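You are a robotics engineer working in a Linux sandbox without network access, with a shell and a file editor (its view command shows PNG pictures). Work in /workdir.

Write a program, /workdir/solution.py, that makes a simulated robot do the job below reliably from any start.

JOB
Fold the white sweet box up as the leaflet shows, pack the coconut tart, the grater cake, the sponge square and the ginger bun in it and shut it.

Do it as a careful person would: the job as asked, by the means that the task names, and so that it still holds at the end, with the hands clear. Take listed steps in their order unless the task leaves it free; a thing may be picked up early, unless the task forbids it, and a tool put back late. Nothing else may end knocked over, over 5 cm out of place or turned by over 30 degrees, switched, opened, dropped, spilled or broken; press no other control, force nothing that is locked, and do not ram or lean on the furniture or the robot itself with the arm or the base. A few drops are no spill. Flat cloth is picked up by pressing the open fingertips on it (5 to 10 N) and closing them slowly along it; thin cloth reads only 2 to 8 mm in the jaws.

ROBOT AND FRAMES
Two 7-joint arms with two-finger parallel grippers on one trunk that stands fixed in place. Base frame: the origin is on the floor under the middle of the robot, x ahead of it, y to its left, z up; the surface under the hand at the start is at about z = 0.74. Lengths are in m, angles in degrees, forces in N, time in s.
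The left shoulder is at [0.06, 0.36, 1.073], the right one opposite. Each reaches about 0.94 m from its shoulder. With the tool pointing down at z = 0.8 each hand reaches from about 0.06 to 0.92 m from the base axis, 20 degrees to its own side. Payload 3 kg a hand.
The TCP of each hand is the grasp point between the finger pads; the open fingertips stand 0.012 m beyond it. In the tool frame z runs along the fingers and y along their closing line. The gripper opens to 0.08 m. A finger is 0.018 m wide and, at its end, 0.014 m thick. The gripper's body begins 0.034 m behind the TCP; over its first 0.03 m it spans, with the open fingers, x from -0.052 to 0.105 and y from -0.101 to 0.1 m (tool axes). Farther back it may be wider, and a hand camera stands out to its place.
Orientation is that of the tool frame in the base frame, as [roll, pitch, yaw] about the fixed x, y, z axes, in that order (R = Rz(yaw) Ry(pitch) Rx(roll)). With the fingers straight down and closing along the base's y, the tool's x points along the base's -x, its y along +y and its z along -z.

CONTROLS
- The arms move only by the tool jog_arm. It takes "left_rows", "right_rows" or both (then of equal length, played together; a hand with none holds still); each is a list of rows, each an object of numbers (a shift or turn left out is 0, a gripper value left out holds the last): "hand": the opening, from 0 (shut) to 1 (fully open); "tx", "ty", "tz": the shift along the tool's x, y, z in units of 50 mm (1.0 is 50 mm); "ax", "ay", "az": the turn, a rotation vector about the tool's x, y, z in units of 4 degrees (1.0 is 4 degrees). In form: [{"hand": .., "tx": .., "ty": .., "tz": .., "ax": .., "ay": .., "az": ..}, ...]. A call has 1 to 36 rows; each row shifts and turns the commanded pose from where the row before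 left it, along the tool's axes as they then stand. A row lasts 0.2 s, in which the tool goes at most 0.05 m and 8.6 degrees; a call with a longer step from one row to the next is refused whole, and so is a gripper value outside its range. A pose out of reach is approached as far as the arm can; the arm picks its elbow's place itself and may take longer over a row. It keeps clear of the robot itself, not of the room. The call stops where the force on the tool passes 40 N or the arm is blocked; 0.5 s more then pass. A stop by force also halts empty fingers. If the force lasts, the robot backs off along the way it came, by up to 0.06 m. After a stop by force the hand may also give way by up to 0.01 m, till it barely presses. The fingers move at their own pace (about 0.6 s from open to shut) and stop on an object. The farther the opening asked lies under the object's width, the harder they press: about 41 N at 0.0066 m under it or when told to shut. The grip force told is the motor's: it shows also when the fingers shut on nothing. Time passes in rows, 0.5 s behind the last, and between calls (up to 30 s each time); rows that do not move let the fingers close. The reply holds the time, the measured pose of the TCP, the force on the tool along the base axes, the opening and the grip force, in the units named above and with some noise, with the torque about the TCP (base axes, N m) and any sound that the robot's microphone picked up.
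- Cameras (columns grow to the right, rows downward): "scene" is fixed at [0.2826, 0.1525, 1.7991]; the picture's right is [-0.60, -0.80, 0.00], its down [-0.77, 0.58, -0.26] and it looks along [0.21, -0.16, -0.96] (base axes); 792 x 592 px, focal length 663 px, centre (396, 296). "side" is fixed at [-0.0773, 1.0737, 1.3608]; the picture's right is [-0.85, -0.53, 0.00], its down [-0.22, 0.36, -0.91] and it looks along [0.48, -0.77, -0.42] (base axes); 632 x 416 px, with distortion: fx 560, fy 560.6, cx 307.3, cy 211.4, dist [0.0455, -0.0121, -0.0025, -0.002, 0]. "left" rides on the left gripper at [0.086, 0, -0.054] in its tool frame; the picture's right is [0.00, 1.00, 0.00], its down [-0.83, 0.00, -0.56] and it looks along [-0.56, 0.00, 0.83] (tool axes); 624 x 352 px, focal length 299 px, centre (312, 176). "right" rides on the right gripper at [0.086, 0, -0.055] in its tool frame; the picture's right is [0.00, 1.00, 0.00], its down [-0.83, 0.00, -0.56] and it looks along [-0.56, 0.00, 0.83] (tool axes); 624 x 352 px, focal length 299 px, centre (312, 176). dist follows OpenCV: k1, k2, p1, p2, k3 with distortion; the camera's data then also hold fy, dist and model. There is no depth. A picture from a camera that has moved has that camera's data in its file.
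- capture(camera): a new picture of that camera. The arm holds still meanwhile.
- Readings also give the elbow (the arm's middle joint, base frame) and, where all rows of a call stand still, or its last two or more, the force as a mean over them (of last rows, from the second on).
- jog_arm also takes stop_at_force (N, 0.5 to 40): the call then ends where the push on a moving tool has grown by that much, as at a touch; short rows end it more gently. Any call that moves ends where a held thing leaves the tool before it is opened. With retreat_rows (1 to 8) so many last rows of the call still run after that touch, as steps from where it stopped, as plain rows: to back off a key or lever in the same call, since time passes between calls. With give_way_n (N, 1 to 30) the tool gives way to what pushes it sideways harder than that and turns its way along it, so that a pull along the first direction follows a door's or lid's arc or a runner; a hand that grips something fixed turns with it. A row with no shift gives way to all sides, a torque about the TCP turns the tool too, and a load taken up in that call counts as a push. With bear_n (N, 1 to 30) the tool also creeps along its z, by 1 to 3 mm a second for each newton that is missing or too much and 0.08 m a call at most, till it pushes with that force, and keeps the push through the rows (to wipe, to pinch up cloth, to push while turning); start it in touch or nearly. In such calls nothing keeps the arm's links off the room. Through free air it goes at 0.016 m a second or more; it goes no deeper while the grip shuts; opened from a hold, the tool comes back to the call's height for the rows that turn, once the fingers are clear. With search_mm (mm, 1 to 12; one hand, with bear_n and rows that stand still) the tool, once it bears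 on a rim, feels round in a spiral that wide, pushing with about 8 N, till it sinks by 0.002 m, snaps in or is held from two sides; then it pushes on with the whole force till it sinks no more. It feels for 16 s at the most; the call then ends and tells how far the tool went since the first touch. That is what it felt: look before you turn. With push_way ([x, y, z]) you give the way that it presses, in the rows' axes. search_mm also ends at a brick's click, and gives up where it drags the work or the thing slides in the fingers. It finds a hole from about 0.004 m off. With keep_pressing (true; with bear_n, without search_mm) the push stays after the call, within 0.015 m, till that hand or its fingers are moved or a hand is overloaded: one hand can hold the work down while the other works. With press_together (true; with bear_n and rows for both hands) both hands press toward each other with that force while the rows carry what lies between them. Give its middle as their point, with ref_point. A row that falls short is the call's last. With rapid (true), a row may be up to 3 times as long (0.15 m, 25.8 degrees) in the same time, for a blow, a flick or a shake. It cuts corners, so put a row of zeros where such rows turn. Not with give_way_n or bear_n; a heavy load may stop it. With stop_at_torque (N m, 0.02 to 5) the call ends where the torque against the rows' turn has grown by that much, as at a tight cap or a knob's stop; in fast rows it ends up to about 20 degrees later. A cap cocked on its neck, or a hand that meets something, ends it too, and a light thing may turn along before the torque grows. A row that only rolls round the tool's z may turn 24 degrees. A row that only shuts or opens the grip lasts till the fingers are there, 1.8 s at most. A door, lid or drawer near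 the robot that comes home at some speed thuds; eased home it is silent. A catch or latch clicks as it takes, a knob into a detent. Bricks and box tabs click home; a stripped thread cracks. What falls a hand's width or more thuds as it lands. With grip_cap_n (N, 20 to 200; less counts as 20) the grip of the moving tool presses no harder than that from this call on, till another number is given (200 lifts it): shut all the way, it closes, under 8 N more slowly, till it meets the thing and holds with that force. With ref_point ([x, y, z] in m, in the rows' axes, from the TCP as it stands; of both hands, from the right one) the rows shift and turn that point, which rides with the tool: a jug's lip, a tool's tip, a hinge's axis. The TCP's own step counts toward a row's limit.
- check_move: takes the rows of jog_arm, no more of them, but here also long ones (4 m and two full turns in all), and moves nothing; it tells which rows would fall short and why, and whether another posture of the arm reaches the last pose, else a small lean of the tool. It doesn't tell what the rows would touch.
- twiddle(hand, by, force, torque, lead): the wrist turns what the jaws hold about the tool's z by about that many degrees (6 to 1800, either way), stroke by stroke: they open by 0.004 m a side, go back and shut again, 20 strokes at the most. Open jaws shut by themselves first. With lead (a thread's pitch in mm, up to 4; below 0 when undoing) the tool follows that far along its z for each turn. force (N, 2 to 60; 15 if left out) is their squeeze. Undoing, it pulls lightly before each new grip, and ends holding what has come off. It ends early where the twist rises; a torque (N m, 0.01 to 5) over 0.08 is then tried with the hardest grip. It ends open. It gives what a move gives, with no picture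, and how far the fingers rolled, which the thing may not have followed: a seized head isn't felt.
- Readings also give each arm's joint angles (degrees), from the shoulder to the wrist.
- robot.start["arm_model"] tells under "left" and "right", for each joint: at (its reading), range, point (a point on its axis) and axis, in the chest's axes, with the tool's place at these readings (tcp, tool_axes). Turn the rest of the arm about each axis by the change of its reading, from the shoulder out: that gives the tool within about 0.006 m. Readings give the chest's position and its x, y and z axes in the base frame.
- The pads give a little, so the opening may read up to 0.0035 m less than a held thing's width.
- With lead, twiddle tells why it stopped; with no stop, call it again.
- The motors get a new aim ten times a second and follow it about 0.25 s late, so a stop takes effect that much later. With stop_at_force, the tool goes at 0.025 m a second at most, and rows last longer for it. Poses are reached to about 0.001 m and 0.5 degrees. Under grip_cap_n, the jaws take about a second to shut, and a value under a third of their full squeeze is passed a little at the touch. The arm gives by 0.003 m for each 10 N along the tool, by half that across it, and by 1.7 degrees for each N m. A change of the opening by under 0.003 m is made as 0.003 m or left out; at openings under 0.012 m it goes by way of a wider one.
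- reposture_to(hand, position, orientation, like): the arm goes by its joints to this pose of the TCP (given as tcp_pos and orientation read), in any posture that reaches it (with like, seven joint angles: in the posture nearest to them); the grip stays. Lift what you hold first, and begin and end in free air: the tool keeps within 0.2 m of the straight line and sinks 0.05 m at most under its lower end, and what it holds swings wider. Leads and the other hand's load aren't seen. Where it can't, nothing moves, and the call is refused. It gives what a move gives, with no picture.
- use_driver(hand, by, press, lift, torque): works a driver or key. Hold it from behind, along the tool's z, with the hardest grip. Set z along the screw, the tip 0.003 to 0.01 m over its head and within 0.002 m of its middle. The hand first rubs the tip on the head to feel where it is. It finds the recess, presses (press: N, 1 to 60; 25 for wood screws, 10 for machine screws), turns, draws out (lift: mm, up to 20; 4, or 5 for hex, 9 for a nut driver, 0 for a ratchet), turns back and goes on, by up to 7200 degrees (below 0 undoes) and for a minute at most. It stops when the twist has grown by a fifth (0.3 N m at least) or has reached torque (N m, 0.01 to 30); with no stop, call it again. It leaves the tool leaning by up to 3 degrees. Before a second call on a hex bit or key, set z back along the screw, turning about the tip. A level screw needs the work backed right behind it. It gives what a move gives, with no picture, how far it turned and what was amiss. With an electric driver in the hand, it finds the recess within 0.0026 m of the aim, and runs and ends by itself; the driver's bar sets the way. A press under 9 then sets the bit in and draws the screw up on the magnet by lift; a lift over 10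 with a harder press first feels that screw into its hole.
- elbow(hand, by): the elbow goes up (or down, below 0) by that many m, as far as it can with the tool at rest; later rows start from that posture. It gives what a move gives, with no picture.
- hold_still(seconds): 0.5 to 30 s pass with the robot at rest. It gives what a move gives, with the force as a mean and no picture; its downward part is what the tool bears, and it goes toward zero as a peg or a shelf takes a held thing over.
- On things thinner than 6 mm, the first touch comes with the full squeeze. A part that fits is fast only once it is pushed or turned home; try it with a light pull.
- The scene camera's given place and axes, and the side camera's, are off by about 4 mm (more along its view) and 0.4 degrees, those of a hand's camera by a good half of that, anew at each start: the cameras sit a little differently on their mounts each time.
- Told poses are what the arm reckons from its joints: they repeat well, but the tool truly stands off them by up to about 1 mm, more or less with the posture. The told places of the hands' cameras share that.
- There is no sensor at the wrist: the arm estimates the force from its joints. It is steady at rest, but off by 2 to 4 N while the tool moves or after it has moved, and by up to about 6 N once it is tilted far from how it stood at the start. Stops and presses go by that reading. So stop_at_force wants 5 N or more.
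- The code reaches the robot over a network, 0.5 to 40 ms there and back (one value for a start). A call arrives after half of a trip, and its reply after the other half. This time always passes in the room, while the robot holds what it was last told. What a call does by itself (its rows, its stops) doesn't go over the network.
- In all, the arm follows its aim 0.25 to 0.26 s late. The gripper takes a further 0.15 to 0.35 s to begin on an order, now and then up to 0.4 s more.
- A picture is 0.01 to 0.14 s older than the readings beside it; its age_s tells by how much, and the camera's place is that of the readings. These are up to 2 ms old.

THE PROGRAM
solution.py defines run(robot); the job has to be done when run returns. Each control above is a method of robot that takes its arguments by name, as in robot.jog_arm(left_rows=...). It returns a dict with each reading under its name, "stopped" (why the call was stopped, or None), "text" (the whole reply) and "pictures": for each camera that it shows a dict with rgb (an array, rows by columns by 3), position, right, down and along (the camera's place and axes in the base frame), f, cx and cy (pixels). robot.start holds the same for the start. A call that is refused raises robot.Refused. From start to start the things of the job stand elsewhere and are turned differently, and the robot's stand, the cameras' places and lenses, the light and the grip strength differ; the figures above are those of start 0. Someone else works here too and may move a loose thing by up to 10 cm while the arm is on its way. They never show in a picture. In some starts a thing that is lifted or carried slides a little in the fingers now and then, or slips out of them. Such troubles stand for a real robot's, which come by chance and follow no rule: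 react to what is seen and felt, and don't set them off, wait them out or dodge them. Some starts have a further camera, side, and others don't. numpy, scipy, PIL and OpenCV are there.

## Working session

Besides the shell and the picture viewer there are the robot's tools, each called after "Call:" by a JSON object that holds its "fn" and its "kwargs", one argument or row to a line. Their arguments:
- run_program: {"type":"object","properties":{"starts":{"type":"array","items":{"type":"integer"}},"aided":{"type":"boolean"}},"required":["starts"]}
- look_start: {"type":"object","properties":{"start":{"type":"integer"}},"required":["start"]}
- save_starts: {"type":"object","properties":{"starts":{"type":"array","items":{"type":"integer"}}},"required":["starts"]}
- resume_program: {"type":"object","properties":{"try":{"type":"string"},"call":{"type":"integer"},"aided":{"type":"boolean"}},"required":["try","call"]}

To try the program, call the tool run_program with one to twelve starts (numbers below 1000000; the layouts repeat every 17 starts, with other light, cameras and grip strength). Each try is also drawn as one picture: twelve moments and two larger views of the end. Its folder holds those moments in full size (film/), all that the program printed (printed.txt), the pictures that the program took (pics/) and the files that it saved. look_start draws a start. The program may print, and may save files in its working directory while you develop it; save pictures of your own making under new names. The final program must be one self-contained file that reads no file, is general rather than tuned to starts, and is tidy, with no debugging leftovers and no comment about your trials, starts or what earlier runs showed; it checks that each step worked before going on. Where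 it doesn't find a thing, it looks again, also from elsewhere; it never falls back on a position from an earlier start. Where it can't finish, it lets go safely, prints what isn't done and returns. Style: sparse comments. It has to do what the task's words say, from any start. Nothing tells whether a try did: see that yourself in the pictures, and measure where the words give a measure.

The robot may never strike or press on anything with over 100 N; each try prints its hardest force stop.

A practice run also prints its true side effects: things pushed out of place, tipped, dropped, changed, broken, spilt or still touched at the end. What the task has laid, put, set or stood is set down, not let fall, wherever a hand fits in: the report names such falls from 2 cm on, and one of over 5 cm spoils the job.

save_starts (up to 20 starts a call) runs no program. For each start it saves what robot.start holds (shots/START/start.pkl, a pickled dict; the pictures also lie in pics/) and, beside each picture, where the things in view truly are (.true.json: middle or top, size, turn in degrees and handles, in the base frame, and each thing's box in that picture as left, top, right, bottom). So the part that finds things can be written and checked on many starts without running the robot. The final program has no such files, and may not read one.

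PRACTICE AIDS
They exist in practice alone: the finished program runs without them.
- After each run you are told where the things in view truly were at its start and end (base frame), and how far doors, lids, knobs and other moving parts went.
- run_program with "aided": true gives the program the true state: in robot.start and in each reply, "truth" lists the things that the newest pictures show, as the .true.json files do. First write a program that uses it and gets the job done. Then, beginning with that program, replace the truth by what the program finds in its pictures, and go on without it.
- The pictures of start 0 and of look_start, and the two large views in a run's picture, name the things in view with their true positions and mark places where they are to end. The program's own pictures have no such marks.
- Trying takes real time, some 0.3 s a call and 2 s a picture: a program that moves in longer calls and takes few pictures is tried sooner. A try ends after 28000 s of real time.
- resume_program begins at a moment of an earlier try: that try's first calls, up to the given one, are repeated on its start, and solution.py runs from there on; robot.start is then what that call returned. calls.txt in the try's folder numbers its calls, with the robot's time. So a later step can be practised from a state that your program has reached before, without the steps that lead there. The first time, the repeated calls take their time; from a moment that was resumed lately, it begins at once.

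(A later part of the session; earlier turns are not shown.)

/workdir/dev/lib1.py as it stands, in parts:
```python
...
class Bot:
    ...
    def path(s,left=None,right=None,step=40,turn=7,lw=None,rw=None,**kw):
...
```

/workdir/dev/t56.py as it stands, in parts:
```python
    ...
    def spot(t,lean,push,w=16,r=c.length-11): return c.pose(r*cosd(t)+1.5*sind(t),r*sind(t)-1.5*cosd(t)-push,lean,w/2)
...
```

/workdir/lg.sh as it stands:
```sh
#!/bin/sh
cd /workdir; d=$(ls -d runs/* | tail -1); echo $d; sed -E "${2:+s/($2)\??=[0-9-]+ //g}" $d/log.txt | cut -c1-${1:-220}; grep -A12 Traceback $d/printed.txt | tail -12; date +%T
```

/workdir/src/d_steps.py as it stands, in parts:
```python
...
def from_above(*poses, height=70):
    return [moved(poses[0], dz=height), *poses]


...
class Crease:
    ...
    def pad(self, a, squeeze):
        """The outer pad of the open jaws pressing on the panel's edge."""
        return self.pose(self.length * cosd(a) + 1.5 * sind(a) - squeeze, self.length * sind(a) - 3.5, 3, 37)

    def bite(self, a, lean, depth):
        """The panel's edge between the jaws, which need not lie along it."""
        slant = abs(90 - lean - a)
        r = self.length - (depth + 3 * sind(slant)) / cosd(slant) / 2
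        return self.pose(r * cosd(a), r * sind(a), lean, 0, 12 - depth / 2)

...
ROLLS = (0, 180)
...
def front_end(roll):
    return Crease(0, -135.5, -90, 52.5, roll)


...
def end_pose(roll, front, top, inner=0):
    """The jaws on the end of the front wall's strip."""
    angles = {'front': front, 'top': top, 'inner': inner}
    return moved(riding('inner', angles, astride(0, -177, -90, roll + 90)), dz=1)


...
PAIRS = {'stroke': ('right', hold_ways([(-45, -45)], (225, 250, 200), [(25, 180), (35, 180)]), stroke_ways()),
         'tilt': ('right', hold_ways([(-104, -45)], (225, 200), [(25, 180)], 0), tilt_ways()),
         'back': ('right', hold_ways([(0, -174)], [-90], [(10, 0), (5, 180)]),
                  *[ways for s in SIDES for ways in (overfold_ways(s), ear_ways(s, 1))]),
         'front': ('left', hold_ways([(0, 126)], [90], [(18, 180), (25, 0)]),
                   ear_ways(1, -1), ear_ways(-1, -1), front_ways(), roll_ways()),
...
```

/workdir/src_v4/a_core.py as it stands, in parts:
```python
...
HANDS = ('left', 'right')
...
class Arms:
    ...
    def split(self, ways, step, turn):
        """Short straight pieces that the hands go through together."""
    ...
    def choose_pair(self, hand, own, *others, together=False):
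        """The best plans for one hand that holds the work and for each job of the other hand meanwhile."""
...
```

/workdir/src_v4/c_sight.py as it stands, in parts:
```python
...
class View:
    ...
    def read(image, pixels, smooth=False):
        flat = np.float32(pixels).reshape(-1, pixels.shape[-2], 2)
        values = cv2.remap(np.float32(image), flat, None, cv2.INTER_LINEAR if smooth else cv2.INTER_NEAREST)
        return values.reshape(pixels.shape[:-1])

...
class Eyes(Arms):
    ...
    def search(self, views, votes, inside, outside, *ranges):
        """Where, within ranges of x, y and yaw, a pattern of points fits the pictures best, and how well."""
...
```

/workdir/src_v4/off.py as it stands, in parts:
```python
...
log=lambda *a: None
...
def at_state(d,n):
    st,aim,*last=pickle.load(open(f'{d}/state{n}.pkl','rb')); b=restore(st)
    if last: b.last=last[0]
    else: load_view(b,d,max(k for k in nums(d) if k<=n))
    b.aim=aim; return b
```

Call:
{"fn": "resume_program", "kwargs": {
  "try": "152_start63",
  "call": 267,
  "aided": true
}}

```text
start 63: the program ran to its end; ended at 496 s after 100 calls; force stops 0; side effects: none; picture: runs/155_start63/film.png
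truly, at the start (base frame, m): white sweet box middle [0.57, 0.195, 0.741], turned 19.0 degrees; coconut tart middle [0.632, -0.202, 0.762], turned 55.0 degrees; white sweet box inside top [0.569, 0.197, 0.743], turned 19.0 degrees; grater cake middle [0.565, -0.155, 0.762], turned 59.0 degrees; sponge square middle [0.498, -0.108, 0.762], turned 50.0 degrees; ginger bun middle [0.43, -0.061, 0.762], turned 55.0 degrees; white sweet box left side middle [0.47, 0.16, 0.741], turned to 0.0 degrees (shut 90.0, open 0.0); white sweet box front wall middle [0.607, 0.09, 0.741], turned to -0.0 degrees (shut 90.0, open 0.0); white sweet box back wall middle [0.533, 0.3, 0.741], turned to -0.0 degrees (shut 90.0, open 0.0); white sweet box right side middle [0.67, 0.23, 0.741], turned to 0.0 degrees (shut 90.0, open 0.0); white sweet box wall top middle [0.616, 0.064, 0.741], turned to -0.0 degrees (shut 90.0, open 0.0); white sweet box left front ear middle [0.507, 0.054, 0.741], turned to -0.0 degrees (shut 90.0, open 0.0); white sweet box left back ear middle [0.433, 0.265, 0.741], turned to 0.0 degrees (shut 90.0, open 0.0); white sweet box right front ear middle [0.707, 0.124, 0.741], turned to -0.0 degrees (shut 90.0, open 0.0); white sweet box inner wall middle [0.625, 0.038, 0.741], turned to 0.0 degrees (shut 90.0, open 0.0); white sweet box right back ear middle [0.633, 0.335, 0.741], turned to 0.0 degrees (shut 90.0, open 0.0)
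truly, at the end (base frame, m): white sweet box middle [0.517, 0.181, 0.742], turned 19.0 degrees; coconut tart middle [0.632, -0.202, 0.762], turned 55.0 degrees; white sweet box inside top [0.516, 0.183, 0.743], turned 19.0 degrees; grater cake middle [0.565, -0.155, 0.762], turned 59.0 degrees; sponge square middle [0.498, -0.108, 0.762], turned 50.0 degrees; ginger bun middle [0.43, -0.061, 0.762], turned 55.0 degrees; white sweet box wall top middle [0.543, 0.102, 0.791], turned to 80.2 degrees (shut 90.0, open 0.0); white sweet box back wall middle [0.481, 0.287, 0.742], turned to -0.1 degrees (shut 90.0, open 0.0); white sweet box inner wall middle [0.542, 0.106, 0.767], turned to 98.8 degrees (shut 90.0, open 0.0); white sweet box front wall middle [0.544, 0.099, 0.766], turned to 89.5 degrees (shut 90.0, open 0.0); white sweet box left back ear middle [0.438, 0.244, 0.767], turned to 87.5 degrees (shut 90.0, open 0.0); white sweet box right back ear middle [0.541, 0.279, 0.767], turned to 87.3 degrees (shut 90.0, open 0.0); white sweet box left front ear middle [0.493, 0.085, 0.767], turned to 89.6 degrees (shut 90.0, open 0.0); white sweet box right front ear middle [0.593, 0.119, 0.767], turned to 89.6 degrees (shut 90.0, open 0.0); white sweet box lid middle [0.447, 0.387, 0.741], turned to 0.1 degrees (shut 90.0, open 0.0); white sweet box left side middle [0.439, 0.155, 0.766], turned to 88.9 degrees (shut 90.0, open 0.0)
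truly, parts that move: white sweet box left side turns from 90 (shut) to 0 (open) degrees: 0 at the start, -0.1 to 149.8 on the way, 88.9 at the end; white sweet box front wall turns from 90 (shut) to 0 (open) degrees: -0 at the start, -0.2 to 90.3 on the way, 89.5 at the end; white sweet box back wall turns from 90 (shut) to 0 (open) degrees: -0 at the start, -0.9 to 4.1 on the way, -0.1 at the end; white sweet box right side turns from 90 (shut) to 0 (open) degrees: 0 at the start, -0.1 to 150 on the way, 89 at the end; white sweet box wall top turns from 90 (shut) to 0 (open) degrees: -0 at the start, -0.1 to 82.1 on the way, 80.2 at the end; white sweet box left front ear turns from 90 (shut) to 0 (open) degrees: -0 at the start, -33 to 108.4 on the way, 89.6 at the end; white sweet box left back ear turns from 90 (shut) to 0 (open) degrees: 0 at the start, -33.5 to 154.8 on the way, 87.5 at the end; white sweet box right front ear turns from 90 (shut) to 0 (open) degrees: -0 at the start, -33.8 to 107.8 on the way, 89.6 at the end
```

```bash
cd /workdir; ./lg.sh 200 'LW|RW|LB|RB|LID|BW'
```

```text
runs/155_start63
267 == fold_front t=368
267 == raise_front t=368
267 plan r 180 room 3
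270 look rl d1 sh0.87 [515. 179.  18.] err[-0.3 -0.7  0.1]  0.3s
273 table r[  -0. -157.   15.] e[-0.3 -1.   2.9] w74.2/1 LF=60 LID=0.6 RF=60 RW=0.8 box[0.5 0.5 2. ] -0 t0
279 prelude r[  -0. -154.   16.] e[-0.3  0.3 -0.1] w73.9/0 LF=60 LID=0.6 FW=0.7 RF=60 RW=0.8 box[-0.4  0.8  2. ] -0 t0
294 stroke r[   1. -129.   63.] e[ 0.8 -2.3  1.8] w74.5/3 LF=60 LID=0.6 FW=6 WT=36 IW=15 RF=60 RW=0.8 box[0.8 1.5 1. ] -0 t0
298 look rl d1 sh0.89 [515. 180.  18.] err[ 0.1 -1.3  0.2] WT=17(16)~2.3 0.6s
302 shut r[   2. -181.   28.] e[ 1.6 -4.6  6.4] w9.5/44 LF=60 LID=0.5 WT=16 IW=6 RF=60 RW=0.8 box[0.7 2.2 2. ] 1 t0
304 flip r[   2. -155.   57.] e[ 1.6 -2.6  2.6] w1.7/44 LF=60 LID=0.5 WT=43 IW=30 RF=60 RW=0.8 box[0.7 2.2 1. ] 1 t0
306 led r[   1. -116.   58.] e[1.5 0.5 6.6] w2.0/44 LF=60 LID=0.5 WT=82 IW=29 RF=60 RW=0.8 box[0.7 2.2 1. ] 1 t0
307 led r[   2. -157.   57.] e[ 1.9 -1.8  4.5] w1.7/44 LF=60 LID=0.5 WT=51 IW=18 RF=60 RW=0.8 box[0.7 2.2 1. ] 1 t0
309 led r[  1. -65.  93.] e[ 0.8 -1.1  0.7] w1.7/44 LF=81 LID=0.5 FW=68 WT=51 IW=13 RF=81 RW?=0.8 LS=72 box[0.4 1.2 2. ] -0 t0
310 led r[   1. -114.   93.] e[0.5 0.8 1.6] w1.7/44 LF=66 LID=0.5 FW=39 WT=49 IW=12 RF=66 RW=0.7 LS?=72 box[0.4 1.2 1. ] -0 t0
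315 look rl d1 sh0.93 [516. 181.  18.] err[ 0.7 -0.4  0.3] FW=35(35)~2.5 WT=48(45)~4.8 0.7s
315 plan r 180 room 53
318 look rl d1 sh0.93 [516. 181.  18.] err[0.6 0.1 0.3]  0.3s
321 roll r[  -0. -145.   94.] e[-0.3  0.3 -0.5] w51.8/0 LF=68 LID=0.5 FW=43 WT=55 IW=16 RF=68 RW=0.7 LS?=72 LW?=1.1 box[-0.6  0.1  2. ] -0 t0
322 roll r[   0. -116.   87.] e[0.3 0.1 0.4] w51.8/0 LF=78 LID=0.5 FW=58 WT=66 IW=20 RF=78 RW=0.7 LS?=72 LW?=1.1 box[-0.6  0.1  1. ] -0 t0
323 roll r[  0. -95.  77.] e[0.5 2.4 5.1] w52.1/0 LF=104 LID=0.5 FW=74 WT=65 IW=25 RF=104 RW=0.7 LS?=72 LW?=1.1 box[-0.6  0.1  1. ] -0 t0
324 roll r[  0. -89.  62.] e[0.3 0.5 2.3] w51.8/0 LF=89 LID=0.5 FW=78 WT=82 IW=26 RF=89 RW?=0.7 LS?=72 LW?=1.1 RS=89 box[-0.6  0.1  1. ] -0 t0
325 roll r[  0. -88.  57.] e[0.4 1.2 6.9] w51.8/0 LF=89 LID=0.5 FW=80 WT=76 IW=44 RF=89 RW?=0.7 LS?=72 LW?=1.1 RS=90 box[-0.6  0.1  1. ] -0 t0
326 roll r[  0. -92.  48.] e[0.5 4.2 5.4] w52.6/3 LF=89 LID=0.5 FW=85 WT=52 IW=88 RF=89 RW?=0.7 LS?=72 LW?=1.1 RS=90 box[-0.6  0.1  1. ] -0 t0
328 hooked r[ -1. -74.  30.] e[-0.6  0.1  0.7] w35.8/0 LF=89 LID=0.8 FW=87 WT=73 IW=75 RF=89 RW?=0.7 LS?=72 LW?=1.1 RS=90 box[-0.9 -0.9  1. ] -0 t0
333 pinched r[  0. -83.  28.] e[0.2 0.4 0.5] w9.0/44 LF=90 FW=90 WT=75 IW=106 RF=90 RW?=0.7 LS?=90 LW?=1.1 RS=89 box[-0.6  0.1  2. ] 1 t0
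337 light r[  0. -83.  25.] e[0.2 0.2 0.6] w9.5/6 LF=90 FW=90 WT=75 IW=106 RF=90 RW?=0.7 LS?=90 LW?=1.1 RS=89 box[-1.5  0.4  2. ] 1 t0
341 palm r[  1. -83.  19.] e[0.9 1.  6.5] w9.5/6 LF=90 FW=90 WT=78 IW=102 RF=90 RW?=0.7 LS?=90 LW?=1.1 RS=89 box[-1.2  1.3  2. ] 1 t0
345 light r[  0. -84.  25.] e[ 0.3 -0.1  0.8] w9.0/28 LF=90 FW=90 WT=78 IW=102 RF=90 RW?=0.7 LS?=90 LW?=1.1 RS=89 box[-1.5  0.4  2. ] 1 t0
347 palm r[  1. -83.  25.] e[0.9 0.3 7.6] w9.2/27 LF=90 FW=90 WT=78 IW=102 RF=90 RW?=0.7 LS?=90 LW?=1.1 RS=89 box[-0.6  0.1  1. ] 1 t0
351 light r[  0. -83.  24.] e[0.  0.  0.2] w9.2/13 LF=90 FW=90 WT=78 IW=102 RF=90 RW?=0.7 LS?=90 LW?=1.1 RS=89 box[-0.6  0.1  2. ] 1 t0
354 palm r[  1. -83.  24.] e[1.2 0.7 8.7] w9.2/13 LF=90 FW=90 WT=78 IW=102 RF=90 RW?=0.7 LS?=90 LW?=1.1 RS=89 box[0.7 0.7 1. ] 1 t0
358 light r[  0. -84.  25.] e[ 0.2 -0.4  0.9] w9.5/4 LF=90 FW=90 WT=78 IW=102 RF=90 RW?=0.7 LS=89 LW?=1.1 RS?=89 box[ 0.4 -0.2  2. ] 1 t0
362 jog_arm TEXT ['heard: click, click'] STOP None
362 palm r[  1. -84.  19.] e[ 1.1 -0.2  6.2] w9.5/4 LF=90 FW=90 WT=80 IW=100 RF=90 RW?=0.7 LS=89 LW?=1.1 RS?=89 box[ 1.3 -0.6  1. ] 1 t0
364 top r[  1. -83.  19.] e[1.3 0.7 7.1] w14.6/0 LF=90 FW=90 WT=80 IW=99 RF=90 RW?=0.7 LS=89 LW?=1.1 RS?=89 box[ 1.3 -0.6  1. ] 1 t0
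367 == halt t=496
END t=496 pics 8
20:20:00
```

```bash
cd /workdir; for s in 60 68; do sed -n '/raise_front/,/ top /p' runs/152_start$s/log.txt | sed -E 's/(LW|RW|LB|RB|LID|BW|FL)\??=[0-9.-]+ //g' | cut -c1-170; done; sed -n 150,467p src/a_core.py
```

```text
266 == raise_front t=359
266 plan r 0 room 48
269 look rl d0 sh0.84 [560. 200.   3.] err[ 0.2 -1.2  0. ]  0.3s
272 table r[   0. -156.   14.] e[ 0.1 -0.5  2.6] w73.7/0 LS?=82 LF=60 RS?=86 RF=60 box[-0.1  1.2  2. ] -0 t0
278 prelude r[   0. -154.   16.] e[0.  0.2 0.1] w73.7/0 LS?=82 LF=60 RS?=86 RF=60 box[-0.1  1.2  2. ] -0 t0
293 stroke r[   0. -127.   62.] e[ 0.3 -1.6  0.7] w74.5/2 LS?=82 FW=3.2 LF=60 WT=39 RS?=86 IW=15 RF=60 box[0.9 2.2 1. ] -0 t0
297 look rl d1 sh0.88 [560. 201.   3.] err[-0.5 -1.4  0.1] WT=17(17)~2.3 0.6s
301 shut r[  -0. -176.   28.] e[-0.1  0.2  6.9] w12.3/35 LS?=82 LF=60 WT=19 RS?=86 IW=9 RF=60 box[0.6 1.4 2. ] -0 t0
303 flip r[  -0. -153.   54.] e[-0.1 -1.2  0.6] w2.0/34 LS?=82 FW=2.7 LF=60 WT=47 RS?=86 IW=21 RF=60 box[0.6 1.4 1. ] -0 t0
305 front up r[ -1. -80. 101.] e[-0.1 -1.2  0.4] w2.0/35 LS?=82 FW=73 LF=83 WT=29 RS?=86 IW=9 RF=83 box[0.6 1.4 2. ] 1 t0
311 look rl d0 sh0.85 [560. 201.   3.] err[-0.6 -1.2 -0.5] FW=37(38)~2.1 WT=27(24)~5.0 0.8s
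311 plan r 0 room 53
314 look rl d0 sh0.90 [561. 201.   3.] err[-0.3 -0.9 -0.5] LF=60(64) 0.3s
317 roll r[  -0. -145.   96.] e[-0.1 -0.1  1.4] w52.0/0 LS?=82 FW=56 LF=75 WT=36 RS?=86 IW=12 RF=75 box[0.3 0.9 1. ] 1 t0
318 roll r[  -1. -116.   89.] e[-0.5 -0.1  2.1] w52.0/0 LS?=82 FW=67 LF=80 WT=53 RS?=86 IW=18 RF=80 box[0.3 0.9 1. ] 1 t0
319 roll r[ -1. -96.  77.] e[-0.5  1.8  5.6] w52.2/0 LS?=82 FW=81 LF=100 WT=58 RS?=86 IW=23 RF=100 box[0.3 0.9 1. ] 1 t0
320 roll r[ -1. -88.  65.] e[-0.6  1.8  4.5] w52.2/1 LS=86 FW=87 LF=97 WT=72 RS?=86 IW=25 RF=93 box[0.3 0.9 1. ] 1 t0
321 roll r[ -1. -88.  54.] e[-0.7  1.6  4. ] w52.0/0 LS=90 FW=88 LF=90 WT=96 RS?=86 IW=24 RF=90 box[0.3 0.9 1. ] 1 t0
322 roll r[ -1. -92.  47.] e[-0.6  4.   3.6] w53.0/3 LS=90 FW=88 LF=90 WT=97 RS?=86 IW=45 RF=90 box[0.3 0.9 1. ] 1 t0
324 hooked r[ -1. -73.  31.] e[-0.9  0.6  1.9] w36.2/0 LS=90 FW=88 LF=90 WT=97 RS?=86 IW=48 RF=90 box[ 0.3 -0.1  1. ] -0 t0
329 pinched r[ -0. -84.  30.] e[-0.3 -0.3  2.3] w9.0/35 LS=89 FW=90 LF=90 WT=78 RS?=90 IW=102 RF=90 box[ 0.2 -1.1  1. ] -0 t0
333 light r[ -0. -84.  25.] e[-0.4 -0.3  0.7] w9.5/5 LS=89 FW=90 LF=90 WT=79 RS?=90 IW=101 RF=90 box[ 0.2 -1.1  2. ] -0 t0
334 jog_arm TEXT ['heard: click, click'] STOP None
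337 palm r[  1. -83.  19.] e[0.5 0.6 6. ] w9.5/4 LS=89 FW=90 LF=90 WT=83 RS?=90 IW=98 RF=90 box[ 0.3 -0.1  1. ] -0 t0
339 top r[  1. -82.  19.] e[0.6 1.1 7. ] w14.5/0 LS=89 FW=90 LF=90 WT=83 RS?=90 IW=96 RF=90 box[ 0.3 -0.1  1. ] -0 t0
292 == raise_front t=408
292 plan r 180 room 33
295 look rl d0 sh0.86 [562. 199.  -9.] err[-0.9 -1.1  0. ]  0.3s
298 table r[   0. -156.   15.] e[ 0.  -0.1  3.4] w73.8/0 LF=60 LS?=85 RF=60 RS?=85 box[0.8 1.2 2. ] -0 t0
304 prelude r[   0. -155.   17.] e[0.  0.1 0.4] w73.6/0 LF=60 FW=0.4 LS?=85 RF=60 RS?=85 box[0.6 2.2 2. ] -0 t0
319 stroke r[   1. -122.   63.] e[ 0.8 -1.4  1.1] w74.7/2 LF=60 FW=2.4 LS?=85 WT=45 IW=15 RF=60 RS?=85 box[0.5 3.2 1. ] -0 t0
323 look rl d2 sh0.89 [563. 200.  -9.] err[-0.1 -1.8  0.1] WT=26(22)~2.2 0.6s
327 shut r[  -0. -176.   32.] e[-0.2  1.2  3.2] w9.9/19 LF=60 LS?=85 WT=24 IW=8 RF=60 RS?=85 box[-0.1  1.8  2. ] -0 t0
329 flip r[  -0. -156.   54.] e[-0.2 -0.4  0.8] w2.4/20 LF=60 FW=2.6 LS?=85 WT=50 IW=16 RF=60 RS?=85 box[-0.1  1.8  1. ] -0 t0
331 front up r[ -0. -78. 102.] e[ 0.3 -0.2  1. ] w2.4/20 LF=83 FW=73 LS?=85 WT=34 IW=5 RF=83 RS?=85 box[0.8 2.  2. ] 1 t0
337 look rl d1 sh0.92 [563. 201.  -9.] err[ 0.3 -1.  -0.1] FW=38(37)~1.9 WT=24(27)~4.6 0.8s
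337 plan r 180 room 53
340 look rl d1 sh0.94 [563. 202.  -9.] err[ 0.4 -0.1  0.1]  0.3s
343 roll r[   0. -183.   86.] e[0.1 0.6 1. ] w52.0/0 LF=64 FW=38 LS?=85 WT=31 IW=5 RF=64 RS?=85 box[-0.4  0.1  1. ] 1 t0
344 roll r[   0. -145.   94.] e[ 0.2  0.3 -0.2] w52.0/0 LF=75 FW=56 LS?=85 WT=41 IW=8 RF=75 RS?=85 box[-0.4  0.1  2. ] 1 t0
345 roll r[  -0. -115.   89.] e[-0.4  0.7  1.9] w52.0/0 LF=82 FW=70 LS?=85 WT=56 IW=13 RF=82 RS?=85 box[-0.4  0.1  1. ] -0 t0
346 roll r[ -0. -95.  76.] e[-0.2  2.6  4.6] w52.4/0 LF=101 FW=84 LS?=85 WT=63 IW=16 RF=102 RS?=85 box[-0.4  0.1  1. ] -0 t0
347 roll r[ -0. -87.  64.] e[-0.4  2.   3.4] w52.2/0 LF=94 FW=89 LS=88 WT=81 IW=16 RF=94 RS?=85 box[-0.4  0.1  1. ] -0 t0
348 roll r[ -0. -88.  55.] e[-0.3  2.1  4.7] w52.0/0 LF=90 FW=90 LS=90 WT=98 IW=19 RF=90 RS?=85 box[-0.4  0.1  1. ] -0 t0
349 roll r[ -0. -93.  48.] e[-0.5  3.6  5. ] w53.1/2 LF=90 FW=90 LS=90 WT=98 IW=42 RF=90 RS?=85 box[-0.4  0.1  1. ] -0 t0
351 hooked r[ -1. -73.  31.] e[-0.6  1.3  1.9] w36.4/0 LF=90 FW=88 LS=90 WT=97 IW=46 RF=90 RS?=85 box[-0.2 -0.9  1. ] -0 t0
356 pinched r[  0. -83.  29.] e[0.1 0.1 0.8] w19.1/20 LF=90 FW=90 LS?=90 WT=84 IW=80 RF=90 RS=90 box[-0.6 -5.   2. ] 1 t0
360 pinched r[ -0. -83.  24.] e[-0.5  0.2  1.3] w13.9/12 LF=90 FW=90 LS?=90 WT=71 IW=102 RF=90 RS=90 box[-0.9 -3.   1. ] 1 t0
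364 pinched r[ -0. -83.  23.] e[-0.1  0.6  0.9] w9.2/20 LF=90 FW=90 LS?=90 WT=71 IW=109 RF=90 RS=90 box[-0.4  0.1  2. ] 1 t0
368 light r[ -0. -83.  24.] e[-0.4  0.3  0.4] w10.3/4 LF=90 FW=90 LS?=90 WT=70 IW=109 RF=90 RS=90 box[-0.2 -0.9  2. ] 1 t0
372 palm r[  1. -82.  20.] e[0.5 1.1 7.3] w10.5/5 LF=90 FW=90 LS?=90 WT=70 IW=109 RF=90 RS=90 box[-0.4  0.1  1. ] 1 t0
376 light r[ -0. -83.  25.] e[-0.5  0.8  0.7] w10.2/6 LF=90 FW=90 LS=90 WT=70 IW=109 RF=90 RS?=90 box[-0.4  0.1  2. ] 1 t0
379 jog_arm TEXT ['heard: click, click'] STOP None
380 palm r[  0. -83.  19.] e[0.3 0.7 6.4] w9.5/5 LF=90 FW=90 LS=90 WT=80 IW=100 RF=90 RS?=90 box[0.6 0.2 2. ] 1 t0
382 top r[  1. -82.  19.] e[0.6 2.  7.1] w14.4/0 LF=90 FW=90 LS?=90 WT=81 IW=98 RF=90 RS=90 box[0.6 0.2 1. ] 1 t0
        miss = np.hstack([(p - tcp[:, 0]) / 200,
                          Rotation.from_matrix(R @ F[:, 7, :3, :3].transpose(0, 2, 1)).as_rotvec()])
        J = np.concatenate([np.cross(axes, tcp - F[:, :7, :3, 3]) / 200, axes], 2)
        dq = (J @ np.linalg.solve(J.transpose(0, 2, 1) @ J + 1e-4 * np.eye(6), miss[..., None]))[..., 0]
        dq *= np.minimum(1, 0.4 / (np.abs(dq).max(1, keepdims=True) + 1e-9))
        q = np.clip(q + np.degrees(dq), LOW, HIGH)
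    return q, 200 * np.linalg.norm(miss, axis=1)


def balls(hand, q):
    F = frames(np.asarray(q, float))[..., BALL_LINK, :3, :]
    return np.einsum('...ij,...j->...i', F, BALLS[:, 1:5]) * MIRROR[hand]


def arm_gap(A, B):
    """Least distance between two arms, each given by its balls."""
    d = (A * A).sum(-1)[..., :, None] + (B * B).sum(-1)[..., None, :] - 2 * A @ np.swapaxes(B, -1, -2)
    return (np.sqrt(np.maximum(d, 0)) - BALL_R[:, None] - BALL_R).min((-1, -2))


def block_gap(P, blocks):
    """Distance from each point to the nearest of some blocks (centre, axes, half sizes)."""
    gap = np.full(P.shape[:-1], 1e3)
    for centre, axes, half in blocks:
        d = np.abs((P - centre) @ axes) - half
        gap = np.minimum(gap, np.linalg.norm(np.maximum(d, 0), axis=-1) + np.minimum(d.max(-1), 0))
    return gap


def solid_gap(P, blocks):
    """Least distance from an arm to some blocks and to the robot's columns."""
    foot = np.stack([P[..., 0] - SHOULDER[0], np.abs(P[..., 1]) + SHOULDER[1],
                     np.maximum(P[..., 2] - SHOULDER[2], 0)], -1)
    column = np.where(BALL_LINK >= 4, np.linalg.norm(foot, axis=-1) - 145, 1e3)
    return (np.minimum(column, block_gap(P, blocks)) - BALL_R).min(-1)


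class Plan:
    """One way for a hand to go through a list of poses; room is the least margin on the way."""

    def __init__(self, hand, key, poses, path, body, room, cost):
        self.hand, self.key, self.poses, self.path, self.body = hand, key, poses, path, body
        self.room, self.cost = room, cost


class Arms:
    """Moves the two arms in the work frame."""

    def __init__(self, robot):
        self.robot, self.last = robot, robot.start
        self.table, self.spot = 740.0, V(0, 0, 0)
        self.things, self.clicks = {}, 0
        self.barred, self.begun = {h: [] for h in HANDS}, dict.fromkeys(HANDS, PARK)
        self.fix = {camera: np.zeros(13) for camera in CAMERAS}
        self.aim = {h: self.measured(h) for h in HANDS}

    @property
    def origin(self):
        return V(*self.spot[:2], self.table)

    @property
    def axes(self):
        return Rz(self.spot[2])

    def blocks(self, but=()):
        """What stands on the table."""
        return [block for name, block in self.things.items() if name not in but]

    def measured(self, hand):
        axes = Rotation.from_euler('xyz', self.last[hand + '_orientation'], degrees=True).as_matrix()
        return 1000 * V(*self.last[hand + '_tcp_pos']), axes

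    def joints(self, hand):
        return V(*self.last[hand + '_joint angles'])

    def width(self, hand):
        return 1000 * self.last[hand + '_width']

    def force(self, hand):
        return self.axes.T @ V(*self.last[hand + '_ft_force'])

    def world(self, pose):
        return self.origin + self.axes @ pose[0], self.axes @ pose[1]

    def local(self, pose):
        return self.axes.T @ (pose[0] - self.origin), self.axes.T @ pose[1]

    def true(self, hand, pose, sign=1, q=None):
        """Where the tool truly is at a pose that the arm tells; with sign -1, the other way round."""
        w, v = np.split(sign * self.fix[hand][6:] @ screws(hand, self.joints(hand) if q is None else q), 2)
        return pose[0] + np.cross(w, pose[0]) + v, Rotation.from_rotvec(w).as_matrix() @ pose[1]

    def pose(self, hand):
        return self.local(self.true(hand, self.aim[hand]))

    def lag(self, hand):
        """How far the tool is pushed off its aim."""
        return self.axes.T @ (self.measured(hand)[0] - self.aim[hand][0])

    def height(self, hand):
        return (self.pose(hand)[0] + self.lag(hand))[2]

    def call(self, name, **arguments):
        try:
            reply = getattr(self.robot, name)(**arguments)
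        except self.robot.Refused as refusal:
            raise Trouble(f'{name} was refused: {refusal}') from None
        self.last = {**self.last, **reply}
        self.clicks += sum(line.count('click') for line in reply['text'].splitlines() if line.startswith('heard'))
        return reply

    def wait(self, seconds):
        self.call('hold_still', seconds=seconds)

    def move(self, ways, step=40, turn=7, widths=None):
        """Take each hand through its list of poses; a stop for a lost hold is left to the next check of the grip."""
        ways, widths = {h: [self.true(h, self.world(p), -1) for p in way] for h, way in ways.items()}, widths or {}
        for _ in range(5):
            path, fault = self.split(ways, step, turn), None
            while path and not fault:
                fault = self.jog(path[:36], widths)
                path = path if fault else path[36:]
            if not fault:
                return
            if 'left the tool' not in fault and fault != SHORT_OF_IT:
                break
            ways = {h: [poses[h] for poses in self.remainder(path)] for h in ways}
            widths = {h: width for h, width in widths.items() if not width or abs(self.width(h) - width) > 3}
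        for hand in ways if fault == SHORT_OF_IT else ():
            self.barred[hand].append(self.begun[hand])
        raise Trouble(fault)

    def split(self, ways, step, turn):
        """Short straight pieces that the hands go through together."""
        ways, path = {h: [self.aim[h], *way] for h, way in ways.items()}, []
        for i in range(1, max(map(len, ways.values()))):
            legs = [(way[min(i - 1, len(way) - 1)], way[min(i, len(way) - 1)]) for way in ways.values()]
            n = max(pieces(*leg, step, turn) for leg in legs)
            path += [dict(zip(ways, poses)) for poses in zip(*[between(*leg, n) for leg in legs])]
        return path

    def remainder(self, path):
        """What is left of a path from where the hands have stopped."""
        left = [sum(pieces(self.aim[h], pose, 0.1, 0.1) for h, pose in poses.items()) for poses in path[:36]]
        return path[min(int(np.argmin(left)) + 1, len(path) - 1):]

    def jog(self, path, widths):
        rows = {h + '_rows': [] for h in path[0]}
        for poses in path:
            for h, (p, R) in poses.items():
                p0, R0 = self.aim[h]
                row = np.r_[R0.T @ (p - p0) / 50, Rotation.from_matrix(R0.T @ R).as_rotvec(degrees=True) / 4]
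                row = dict(zip(('tx', 'ty', 'tz', 'ax', 'ay', 'az'), map(float, row)))
                rows[h + '_rows'].append({**row, 'hand': float(widths[h]) / 80} if h in widths else row)
                self.aim[h] = p, R
        try:
            reply = self.call('jog_arm', **rows)
            fault = reply['stopped'] or ('out of reach' in reply['text'] and SHORT_OF_IT)
        except Trouble as trouble:
            fault = str(trouble)
        if fault:
            self.aim.update({h: self.measured(h) for h in path[0]})
        return fault

    def go(self, hand, *poses, width=None, **pace):
        self.move({hand: poses}, widths=None if width is None else {hand: width}, **pace)

    def shift(self, hand, du=0.0, dv=0.0, dz=0.0, **pace):
        self.go(hand, moved(self.pose(hand), du, dv, dz), **pace)

    def grip(self, hand, width):
        self.go(hand, self.pose(hand), width=width)

    def plans(self, hand, variants, near=()):
        """All workable postures for each variant, a list of poses under some key; earlier ones are preferred."""
        found, blocks = [], self.blocks(but=('tray', 'lid', *near))
        for rank, (key, poses) in enumerate(variants.items()):
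            way = [self.world(p) for p in poses]
            x, y, _ = way[0][0] * MIRROR[hand] - SHOULDER
            seeds = [(np.degrees(np.arctan2(y, x)) - 0.7 * swivel, 35, swivel, 100, 0, 50, roll)
                     for swivel in (-75, -50, -25, 0, 25, 50, 75) for roll in (-160, -45, 70)]
            q, miss = follow(hand, np.vstack([seeds, self.joints(hand)]), way[0], 22)
            q = q[miss < 1]
            for posture in self.barred[hand]:
                q = q[np.abs(q - posture).max(1) > 15]
            q = q[np.unique(np.round(q / 8), axis=0, return_index=True)[1]]
            if not len(q):
                continue
            path, worst = [q], np.zeros(len(q))
            for a, b in zip(way, way[1:]):
                for pose in between(a, b, pieces(a, b, 70, 20)):
                    q, miss = follow(hand, q, pose, 4)
                    path.append(q)
                    worst = np.maximum(worst, miss)
            path = np.stack(path, 1)
            body = balls(hand, path)
            slack = np.minimum(np.minimum(path - LOW, HIGH - path).min(-1), path[..., 3] - 28)
            low = (body[..., 2] - BALL_R)[..., BALL_LINK < 7].min(-1) - self.table - 50
            room = np.minimum.reduce([4 * (slack - 2), low, 2 * solid_gap(body, blocks)]).min(1)
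            change = np.abs(path[:, 0] - self.joints(hand)) @ V(1, 1, 1, 1, 1, 1, 0.4)
            cost = (min(2, 12 / len(variants)) * rank + 0.03 * change + 0.04 * np.abs(path[:, 0, [2, 4]]).sum(1)
                    + 0.5 * np.maximum(0, 50 - path[..., 3].min(1)))
            found += [Plan(hand, key, poses, *f) for f, w in zip(zip(path, body, room, cost), worst) if w < 1]
        return sorted((p for p in found if p.room > 0), key=lambda p: -self.merit(p.room, p.cost))

    @staticmethod
    def merit(room, cost):
        return min(room, 40) - cost

    def choose(self, variants, hands=HANDS, busy=False, near=()):
        """The best plan for a job of one hand; with busy, the other hand has to stay where it is."""
        found = []
        for hand in hands:
            there = balls(OTHER[hand], self.joints(OTHER[hand]) if busy else PARK)
            for plan in self.plans(hand, variants, near):
                plan.room = min(plan.room, arm_gap(plan.body, there).min() - 10)
                found += [plan] * int(plan.room > 0)
        if not found:
            raise Trouble('no posture reaches the work')
        return max(found, key=lambda p: self.merit(p.room, p.cost))

    def choose_pair(self, hand, own, *others, together=False):
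        """The best plans for one hand that holds the work and for each job of the other hand meanwhile."""
        holds = self.plans(hand, own)
        jobs = [self.plans(OTHER[hand], variants) for variants in others if holds]
        best, top = None, -np.inf
        for hold in holds:
            if self.merit(hold.room, hold.cost) <= top:
                break
            works = [self.partner(hold, plans, together) for plans in jobs]
            room = min([hold.room] + [room for room, _ in works])
            merit = self.merit(room, hold.cost + np.mean([work.cost for _, work in works])) if room > 0 else -np.inf
            if merit > top:
                best, top = (room, [hold] + [work for _, work in works]), merit
        if best is None:
            raise Trouble('no two postures reach the work together')
        for plan in best[1]:
            plan.room = best[0]
        return best[1]

    def partner(self, hold, plans, together):
        """Which of the plans goes best with the other hand's, and the room that they leave."""
        def moments(plan):
            return plan.body[np.linspace(0, len(plan.body) - 1, 5).round().astype(int)]

        best, top = (0, None), -np.inf
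        for plan in plans:
            if self.merit(plan.room, plan.cost) <= top:
                break
            gap = arm_gap(moments(plan), moments(hold)) if together else arm_gap(plan.body, hold.body[-1])
            room = min(plan.room, gap.min() - 10)
            if room > 0 and self.merit(room, plan.cost) > top:
                best, top = (room, plan), self.merit(room, plan.cost)
        return best

    def route(self, hand, goal):
        """Postures to pass on the way to goal, and the least clearance."""
        start, other = self.joints(hand), balls(OTHER[hand], self.joints(OTHER[hand]))
        t = np.linspace(0, 1, 13)[:, None]

        def offset(q, dy, dz):
            p, R = tool_pose(hand, q)
            return follow(hand, q[None], (p + V(0, -dy, dz) * MIRROR[hand], R), 8)[0][0]

        def clearance(way):
            P = balls(hand, np.vstack([a + (b - a) * t for a, b in zip(way, way[1:])]))
            gaps = arm_gap(P, other) - 10, solid_gap(P, self.blocks())
            return min(g.min() + max(0, 25 - min(g[0], g[-1])) for g in gaps)

        ways = [[], [offset((start + goal) / 2, 0, 100)], [offset(start, 0, 120), offset(goal, 0, 120)],
                [offset(start, 150, 30), offset(goal, 150, 30)], [PARK],
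                [offset(start, 0, 150), PARK, offset(goal, 0, 150)],
                [offset(start, 150, 80), PARK, offset(goal, 150, 80)]]
        rated = [(way + [goal], clearance([start] + way + [goal])) for way in ways]
        return max(rated, key=lambda r: min(r[1], 20) - len(r[0]))

    def travel(self, hand, goal, pose=None):
        """Go through free air to a posture, and to the pose that goes with it."""
        way, clearance = self.route(hand, goal)
        if clearance < 0:
            raise Trouble('no clear way for the arm')
        for q in way:
            start = self.joints(hand)
            n = int(np.abs((q - start) * V(1, 1, 1, 1, 1, 1, 0.3)).max() // 70) + 1
            for k in range(1, n + 1):
                like = start + (q - start) * k / n
                last = pose and q is goal and k == n
                p, R = self.true(hand, self.world(pose), -1, like) if last else tool_pose(hand, like)
                try:
                    reply = self.call('reposture_to', hand=hand, position=(p / 1000).tolist(), like=like.tolist(),
                                      orientation=Rotation.from_matrix(R).as_euler('xyz', degrees=True).tolist())
                finally:
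                    self.aim[hand] = self.measured(hand)
                if reply['stopped']:
                    raise Trouble(reply['stopped'])
                self.aim[hand] = p, R

    def park(self, hand):
        if np.abs(self.joints(hand) - PARK).max() > 5:
            self.travel(hand, PARK)

    def park_both(self):
        for hand in sorted(HANDS, key=lambda hand: -self.route(hand, PARK)[1]):
            self.park(hand)

    def start(self, plan, busy=False):
        """Bring the hand to the plan's first pose, with the other hand out of its way unless that is busy."""
        other = OTHER[plan.hand]
        if not busy and (arm_gap(plan.body, balls(other, self.joints(other))).min() < 60
                         or self.route(plan.hand, plan.path[0])[1] < 20):
            self.park(other)
        self.begun[plan.hand] = plan.path[0]
        try:
            self.travel(plan.hand, plan.path[0], plan.poses[0])
        except Trouble:
            self.barred[plan.hand].append(plan.path[0])
            raise
        return plan.hand
```

```bash
cd /workdir; cat src/off.py | head -50; sed -n 1,148p src/a_core.py
```

```text
import sys,pickle,time,json,os; sys.path.insert(0,'/workdir/dev')
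os.environ['OPENBLAS_NUM_THREADS']='1'
from starts import truth
for f in ('a_core','b_box','c_sight','d_steps'):
    if os.path.exists(f'/workdir/src/{f}.py'): exec(compile(open(f'/workdir/src/{f}.py').read(),f'/workdir/src/{f}.py','exec'))
np.set_printoptions(suppress=True, precision=1, linewidth=200)
BOX=[(533,143,5),(382,224,-16),(517,191,50),(500,208,-7),(650,253,14),(615,233,-31),(603,341,6),(593,156,24),(594,172,26),(636,156,10),(635,219,5),(574,115,11),(570,195,19),(597,219,11),(564,172,41),(601,178,-2),(609,234,-19)]
log=lambda *a: None
def bot(i,cls=None):
    class R:
        start=pickle.load(open(f'/workdir/shots/{i}/start.pkl','rb'))
        Refused=KeyError
        def capture(camera): return R.start
    return (cls or Eyes)(R)
def draw(b,view,rgb,k=2,reach=3):
    im=rgb[...,::-1].copy(); im[~view.clear]//=2; im=cv2.resize(im,None,fx=k,fy=k,interpolation=cv2.INTER_CUBIC)
    T=b.rim(np.r_[b.spot,list(b.angles.values())][None]); pts=np.einsum('nij,nkj->nki',T[0,RIM_PANEL],RIM)
    for P in b.solids(b.angles):
        n=len(P)//2; cv2.polylines(im,[np.int32((view.project(P[n:])[0]+.5)*k*8)],True,(255,200,0),1,cv2.LINE_AA,3)
    i,p,nr,sc,_=view.outline(pts,b.solids(b.angles))
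    if len(i):
      m=view.edges(p,nr,np.clip(reach*sc,2,22))
      for q,n,d,s in zip(p,nr,m,sc):
        col=(255,0,255) if np.isnan(d) else (0,255,0) if abs(d/s)<2.5*np.hypot(.7,.5/s) else (0,255,255)
        cv2.circle(im,tuple(map(int,(q+.5+n*np.nan_to_num(d))*k)),2,col,-1)
    return im
import glob
def load_view(b,d,n):
    last,camera,pic=pickle.load(open(f'{d}/v{n}.pkl','rb')); pic=dict(pic); pic['rgb']=cv2.imdecode(pic['rgb'],1)
    class R:
        Refused=KeyError
        def capture(camera): return {**last,'text':'','pictures':{camera:pic}}
    b.robot=R; v=b.view(camera); v.rgb=pic['rgb']; v.n=n; return v
def nums(d,pre='v'): return sorted(int(os.path.basename(f)[len(pre):-4]) for f in glob.glob(f'{d}/{pre}[0-9]*.pkl'))
def restore(st):
    b=bot(0,Job)
    for k,v in st.items(): setattr(b,k,v)
    b.fix={c:np.r_[f,np.zeros(13-len(f))] for c,f in b.fix.items()}
    return b
def show(b,views,k=1,cols=2,reach=3,out='/tmp/m.png'):
    ims=[draw(b,v,v.rgb,k,reach) for v in views]; H=max(a.shape[0] for a in ims); W=max(a.shape[1] for a in ims)
    ims=[cv2.copyMakeBorder(a,0,H-a.shape[0],0,W-a.shape[1],0) for a in ims]
    while len(ims)%cols: ims.append(ims[0]*0)
    cv2.imwrite(out,np.vstack([np.hstack(ims[i:i+cols]) for i in range(0,len(ims),cols)]))
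def at_state(d,n):
    st,aim,*last=pickle.load(open(f'{d}/state{n}.pkl','rb')); b=restore(st)
    if last: b.last=last[0]
    else: load_view(b,d,max(k for k in nums(d) if k<=n))
    b.aim=aim; return b
"""Fold the sweet box, pack the four sweets and shut it.

Lengths are in mm, angles in degrees. Poses are (point, axes) pairs in the work frame: its origin is
on the table under the middle of the box's base, u runs across the blank, v toward the lid.
"""
from contextlib import suppress
from itertools import cycle, islice

import cv2
import numpy as np
from scipy.linalg import block_diag, cholesky
from scipy.spatial.transform import Rotation

HANDS = ('left', 'right')
CAMERAS = ('scene', *HANDS)
OTHER = {'left': 'right', 'right': 'left'}
SHORT_OF_IT = 'a pose was out of reach'


class Trouble(Exception):
    """A step did not go as planned."""


def V(*a):
    return np.array(a, float)


def sind(a):
    return np.sin(np.radians(a))


def cosd(a):
    return np.cos(np.radians(a))


def spin(axis, a):
    """The turn about a unit axis, by one angle or by each of many."""
    K, a = np.cross(np.eye(3), axis), np.asarray(a, float)[..., None, None]
    return np.eye(3) + sind(a) * K + (1 - cosd(a)) * (K @ K)


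def Rx(a):
    return spin((1, 0, 0), a)


def Ry(a):
    return spin((0, 1, 0), a)


def Rz(a):
    return spin((0, 0, 1), a)


def span(a, b, step):
    """Even steps from a to b, without a."""
    return np.linspace(a, b, int(np.ceil(abs(b - a) / step)) + 1)[1:]


def tool(yaw, lean=0.0, roll=0.0):
    """Fingers down, closing along yaw + 90; the hand leans toward yaw, then rolls about the fingers."""
    return Rz(yaw) @ Ry(lean) @ np.diag([-1.0, 1.0, -1.0]) @ Rz(roll)


def at(point, offset, R):
    """The pose that puts the tool's point `offset` on `point`."""
    return V(*point) - R @ V(*offset), R


def moved(pose, du=0.0, dv=0.0, dz=0.0):
    return pose[0] + V(du, dv, dz), pose[1]


def about(pose, point, R):
    return V(*point) + R @ (pose[0] - V(*point)), R @ pose[1]


def between(a, b, n):
    turn = Rotation.from_matrix(a[1].T @ b[1]).as_rotvec()
    return [(a[0] + (b[0] - a[0]) * t, a[1] @ Rotation.from_rotvec(turn * t).as_matrix())
            for t in np.arange(1, n + 1) / n]


def pieces(a, b, step, turn):
    angle = np.degrees(Rotation.from_matrix(a[1].T @ b[1]).magnitude())
    return max(1, int(np.ceil(max(np.linalg.norm(b[0] - a[0]) / step, angle / turn) - 1e-6)))


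# ---------------------------------------------------------------- arm model (the left arm mirrors the right)

LINKS = [(0, 0, 0), (0, 0, -90), (0, 316, 90), (82.5, 0, 90), (-82.5, 384, -90), (0, 0, 90), (88, 0, 90)]
SIGN = V(1, 1, 1, -1, 1, -1, 1)
ZERO = V(0, 0, 0, 0, 0, 180, 45)
LOW = V(-164, -99, -164, 6, -164, -33, -209)
HIGH = V(164, 99, 164, 174, 164, 179, 119)
SHOULDER = V(60, -360, 1073)
MIRROR = {'left': V(1, -1, 1), 'right': V(1, 1, 1)}
FLANGE = np.block([[Rz(135), V(0, 0, 207)[:, None]], [V(0, 0, 0, 1)]])
PARK = V(-35, -5, 0, 125, 0, 55, -35)
CAPSULES = [(1, (0, 0, -70), (0, 0, 70), 62), (1, (0, 0, 0), (0, -190, 0), 60), (2, (0, 0, -120), (0, 0, -70), 58),
            (2, (0, 0, -70), (82, 55, 0), 56), (3, (0, 0, -58), (0, 0, 58), 56), (3, (0, 0, 55), (-82, 75, 0), 56),
            (4, (0, 0, -300), (0, 0, -220), 57), (4, (0, 15, -215), (0, 55, -150), 50),
            (4, (0, 70, -150), (0, 90, -20), 34), (4, (0, 45, 0), (0, 82, 0), 50), (5, (0, 0, -10), (0, 0, 15), 50),
            (5, (20, 0, 10), (88, 0, 5), 48), (5, (88, -25, 0), (88, 45, 0), 47), (6, (0, 0, 50), (0, 0, 75), 46),
            (6, (30, 30, 82), (58, 58, 82), 27), (7, (0, -75, -95), (0, 75, -95), 32),
            (7, (0, -78, -58), (0, 78, -58), 26), (7, (88, 0, -55), (30, 0, -88), 20),
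            (7, (-38, 0, -58), (-38, 0, -75), 22), (7, (0, -40, -3), (0, 40, -3), 15)]
BALLS = np.array([(link, *(V(*a) + (V(*b) - a) * t), 1, r) for link, a, b, r in CAPSULES
                  for t in np.linspace(0, 1, int(np.linalg.norm(V(*b) - a) / (0.8 * r)) + 2)])
BALL_LINK, BALL_R = BALLS[:, 0].astype(int), BALLS[:, 5]


def frames(q):
    t = np.radians(q * SIGN + ZERO)
    T = np.eye(4)
    T[:3, 3] = SHOULDER
    out = []
    for i, (a, d, twist) in enumerate(LINKS):
        c, s, ca, sa = np.cos(t[..., i]), np.sin(t[..., i]), cosd(twist), sind(twist)
        o = 0 * c
        A = np.stack([c, -s, o, o + a, s * ca, c * ca, o - sa, o - d * sa,
                      s * sa, c * sa, o + ca, o + d * ca, o, o, o, o + 1], -1)
        T = T @ A.reshape(*c.shape, 4, 4)
        out.append(T)
    return np.stack(out + [T @ FLANGE], -3)


def mirrored(hand, pose):
    m = MIRROR[hand]
    return pose[0] * m, pose[1] * np.outer(m, m)


def tool_pose(hand, q):
    T = frames(q)[7]
    return mirrored(hand, (T[:3, 3], T[:3, :3]))


def screws(hand, q):
    """For each joint, the turn w and shift v for one degree: a point p of the hand goes by w x p + v."""
    F, m = frames(q)[:7], MIRROR[hand]
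    w = np.radians(F[:, :3, 2] * SIGN[:, None] * m * m.prod())
    return np.hstack([w, np.cross(F[:, :3, 3] * m, w)])


def follow(hand, q, pose, rounds):
    """Least joint change from each posture in q to the pose, and how far each ends from it."""
    p, R = mirrored(hand, pose)
    for _ in range(rounds):
        F = frames(q)
```

```bash
cd /workdir; cat > /tmp/r.py <<'E'
exec(open('/workdir/src/off.py').read())
import re
def fw(*sets):
    return {r: from_above(c.pad(0, -5), c.pad(0, 7), c.bite(25, 22, 11), *[end_pose(r, *a) for a in sets]) for r in ROLLS for c in [front_end(r)]}
seen=set()
for f in sorted(glob.glob('/workdir/runs/1[2-5]*/log.txt'))[::-1]:
    d=os.path.dirname(f); lay=int(d.split('start')[1])%17
    m=re.search(r'(\d+) == fold_front',open(f).read())
    if not m or lay in seen or not os.path.exists(f'{d}/state{m[1]}.pkl') or not open(f).read().startswith('0 == survey'): continue
    try: b=at_state(d,int(m[1]))
    except Exception as e: continue
    seen.add(lay); b.barred={h:[] for h in HANDS}
    out=[]
    for sets in ([(0,68,0),(78,32,0)],[(0,68,0),(0,130,-30),(78,50,0)],[(0,68,0),(0,145,-38),(78,50,0)],[(0,68,0),(0,145,-38),(70,40,0)],[(0,68,0),(0,145,-38),(78,32,0)]):
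        st=list(PAIRS['front']); st[4]=fw(*sets)
        try: P=b.choose_pair(*st); out.append((round(P[0].room),P[0].key[3:],P[3].key))
        except Trouble: out.append(None)
    print(lay,d[-12:],b.spot.round(),out,flush=True)
E
python /tmp/r.py
```

```text
0 /152_start68 [563. 199.  -8.] [(31, (18, 180), 180), None, None, (31, (18, 180), 180), (31, (18, 180), 180)]
12 /152_start63 [517. 181.  19.] [(47, (18, 180), 0), (2, (18, 180), 180), (2, (18, 180), 180), (47, (18, 180), 0), (47, (18, 180), 0)]
9 /152_start60 [634. 153.  10.] [None, None, None, None, None]
6 /147_start57 [598. 343.   5.] [None, None, None, None, None]
5 /147_start56 [606. 243. -31.] [None, None, None, (28, (18, 180), 180), None]
7 /131_start41 [548. 157.  -3.] [(47, (18, 180), 0), (2, (18, 180), 180), (2, (18, 180), 180), (47, (18, 180), 0), (47, (18, 180), 0)]
4 /130_start38 [647. 252.  15.] [None, None, None, None, None]
3 /130_start37 [532. 200.   3.] [(45, (18, 180), 0), (1, (18, 180), 180), (2, (18, 180), 180), (47, (18, 180), 0), (45, (18, 180), 0)]
2 /130_start36 [560. 201.   4.] [(42, (18, 180), 0), None, None, (40, (18, 180), 0), (42, (18, 180), 0)]
16 /130_start33 [627. 200.  -8.] [(47, (18, 180), 0), None, None, (41, (18, 180), 0), (47, (18, 180), 0)]
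15 /130_start32 [599. 175.  -1.] [None, None, None, None, None]
14 /130_start31 [563. 200.   3.] [(47, (18, 180), 0), None, None, (40, (18, 180), 0), (47, (18, 180), 0)]
13 /130_start30 [596. 218.  11.] [None, None, None, None, None]
11 /124_start28 [571. 112.  11.] [(2, (18, 180), 0), (2, (18, 180), 180), (2, (18, 180), 180), (2, (18, 180), 0), (2, (18, 180), 0)]
10 /124_start27 [563. 200.   4.] [(47, (18, 180), 0), None, None, (41, (18, 180), 0), (47, (18, 180), 0)]
8 /124_start25 [561. 202.   3.] [(39, (18, 180), 0), None, None, (39, (18, 180), 0), (39, (18, 180), 0)]
1 /124_start18 [466. 200.  15.] [None, None, None, None, None]
```

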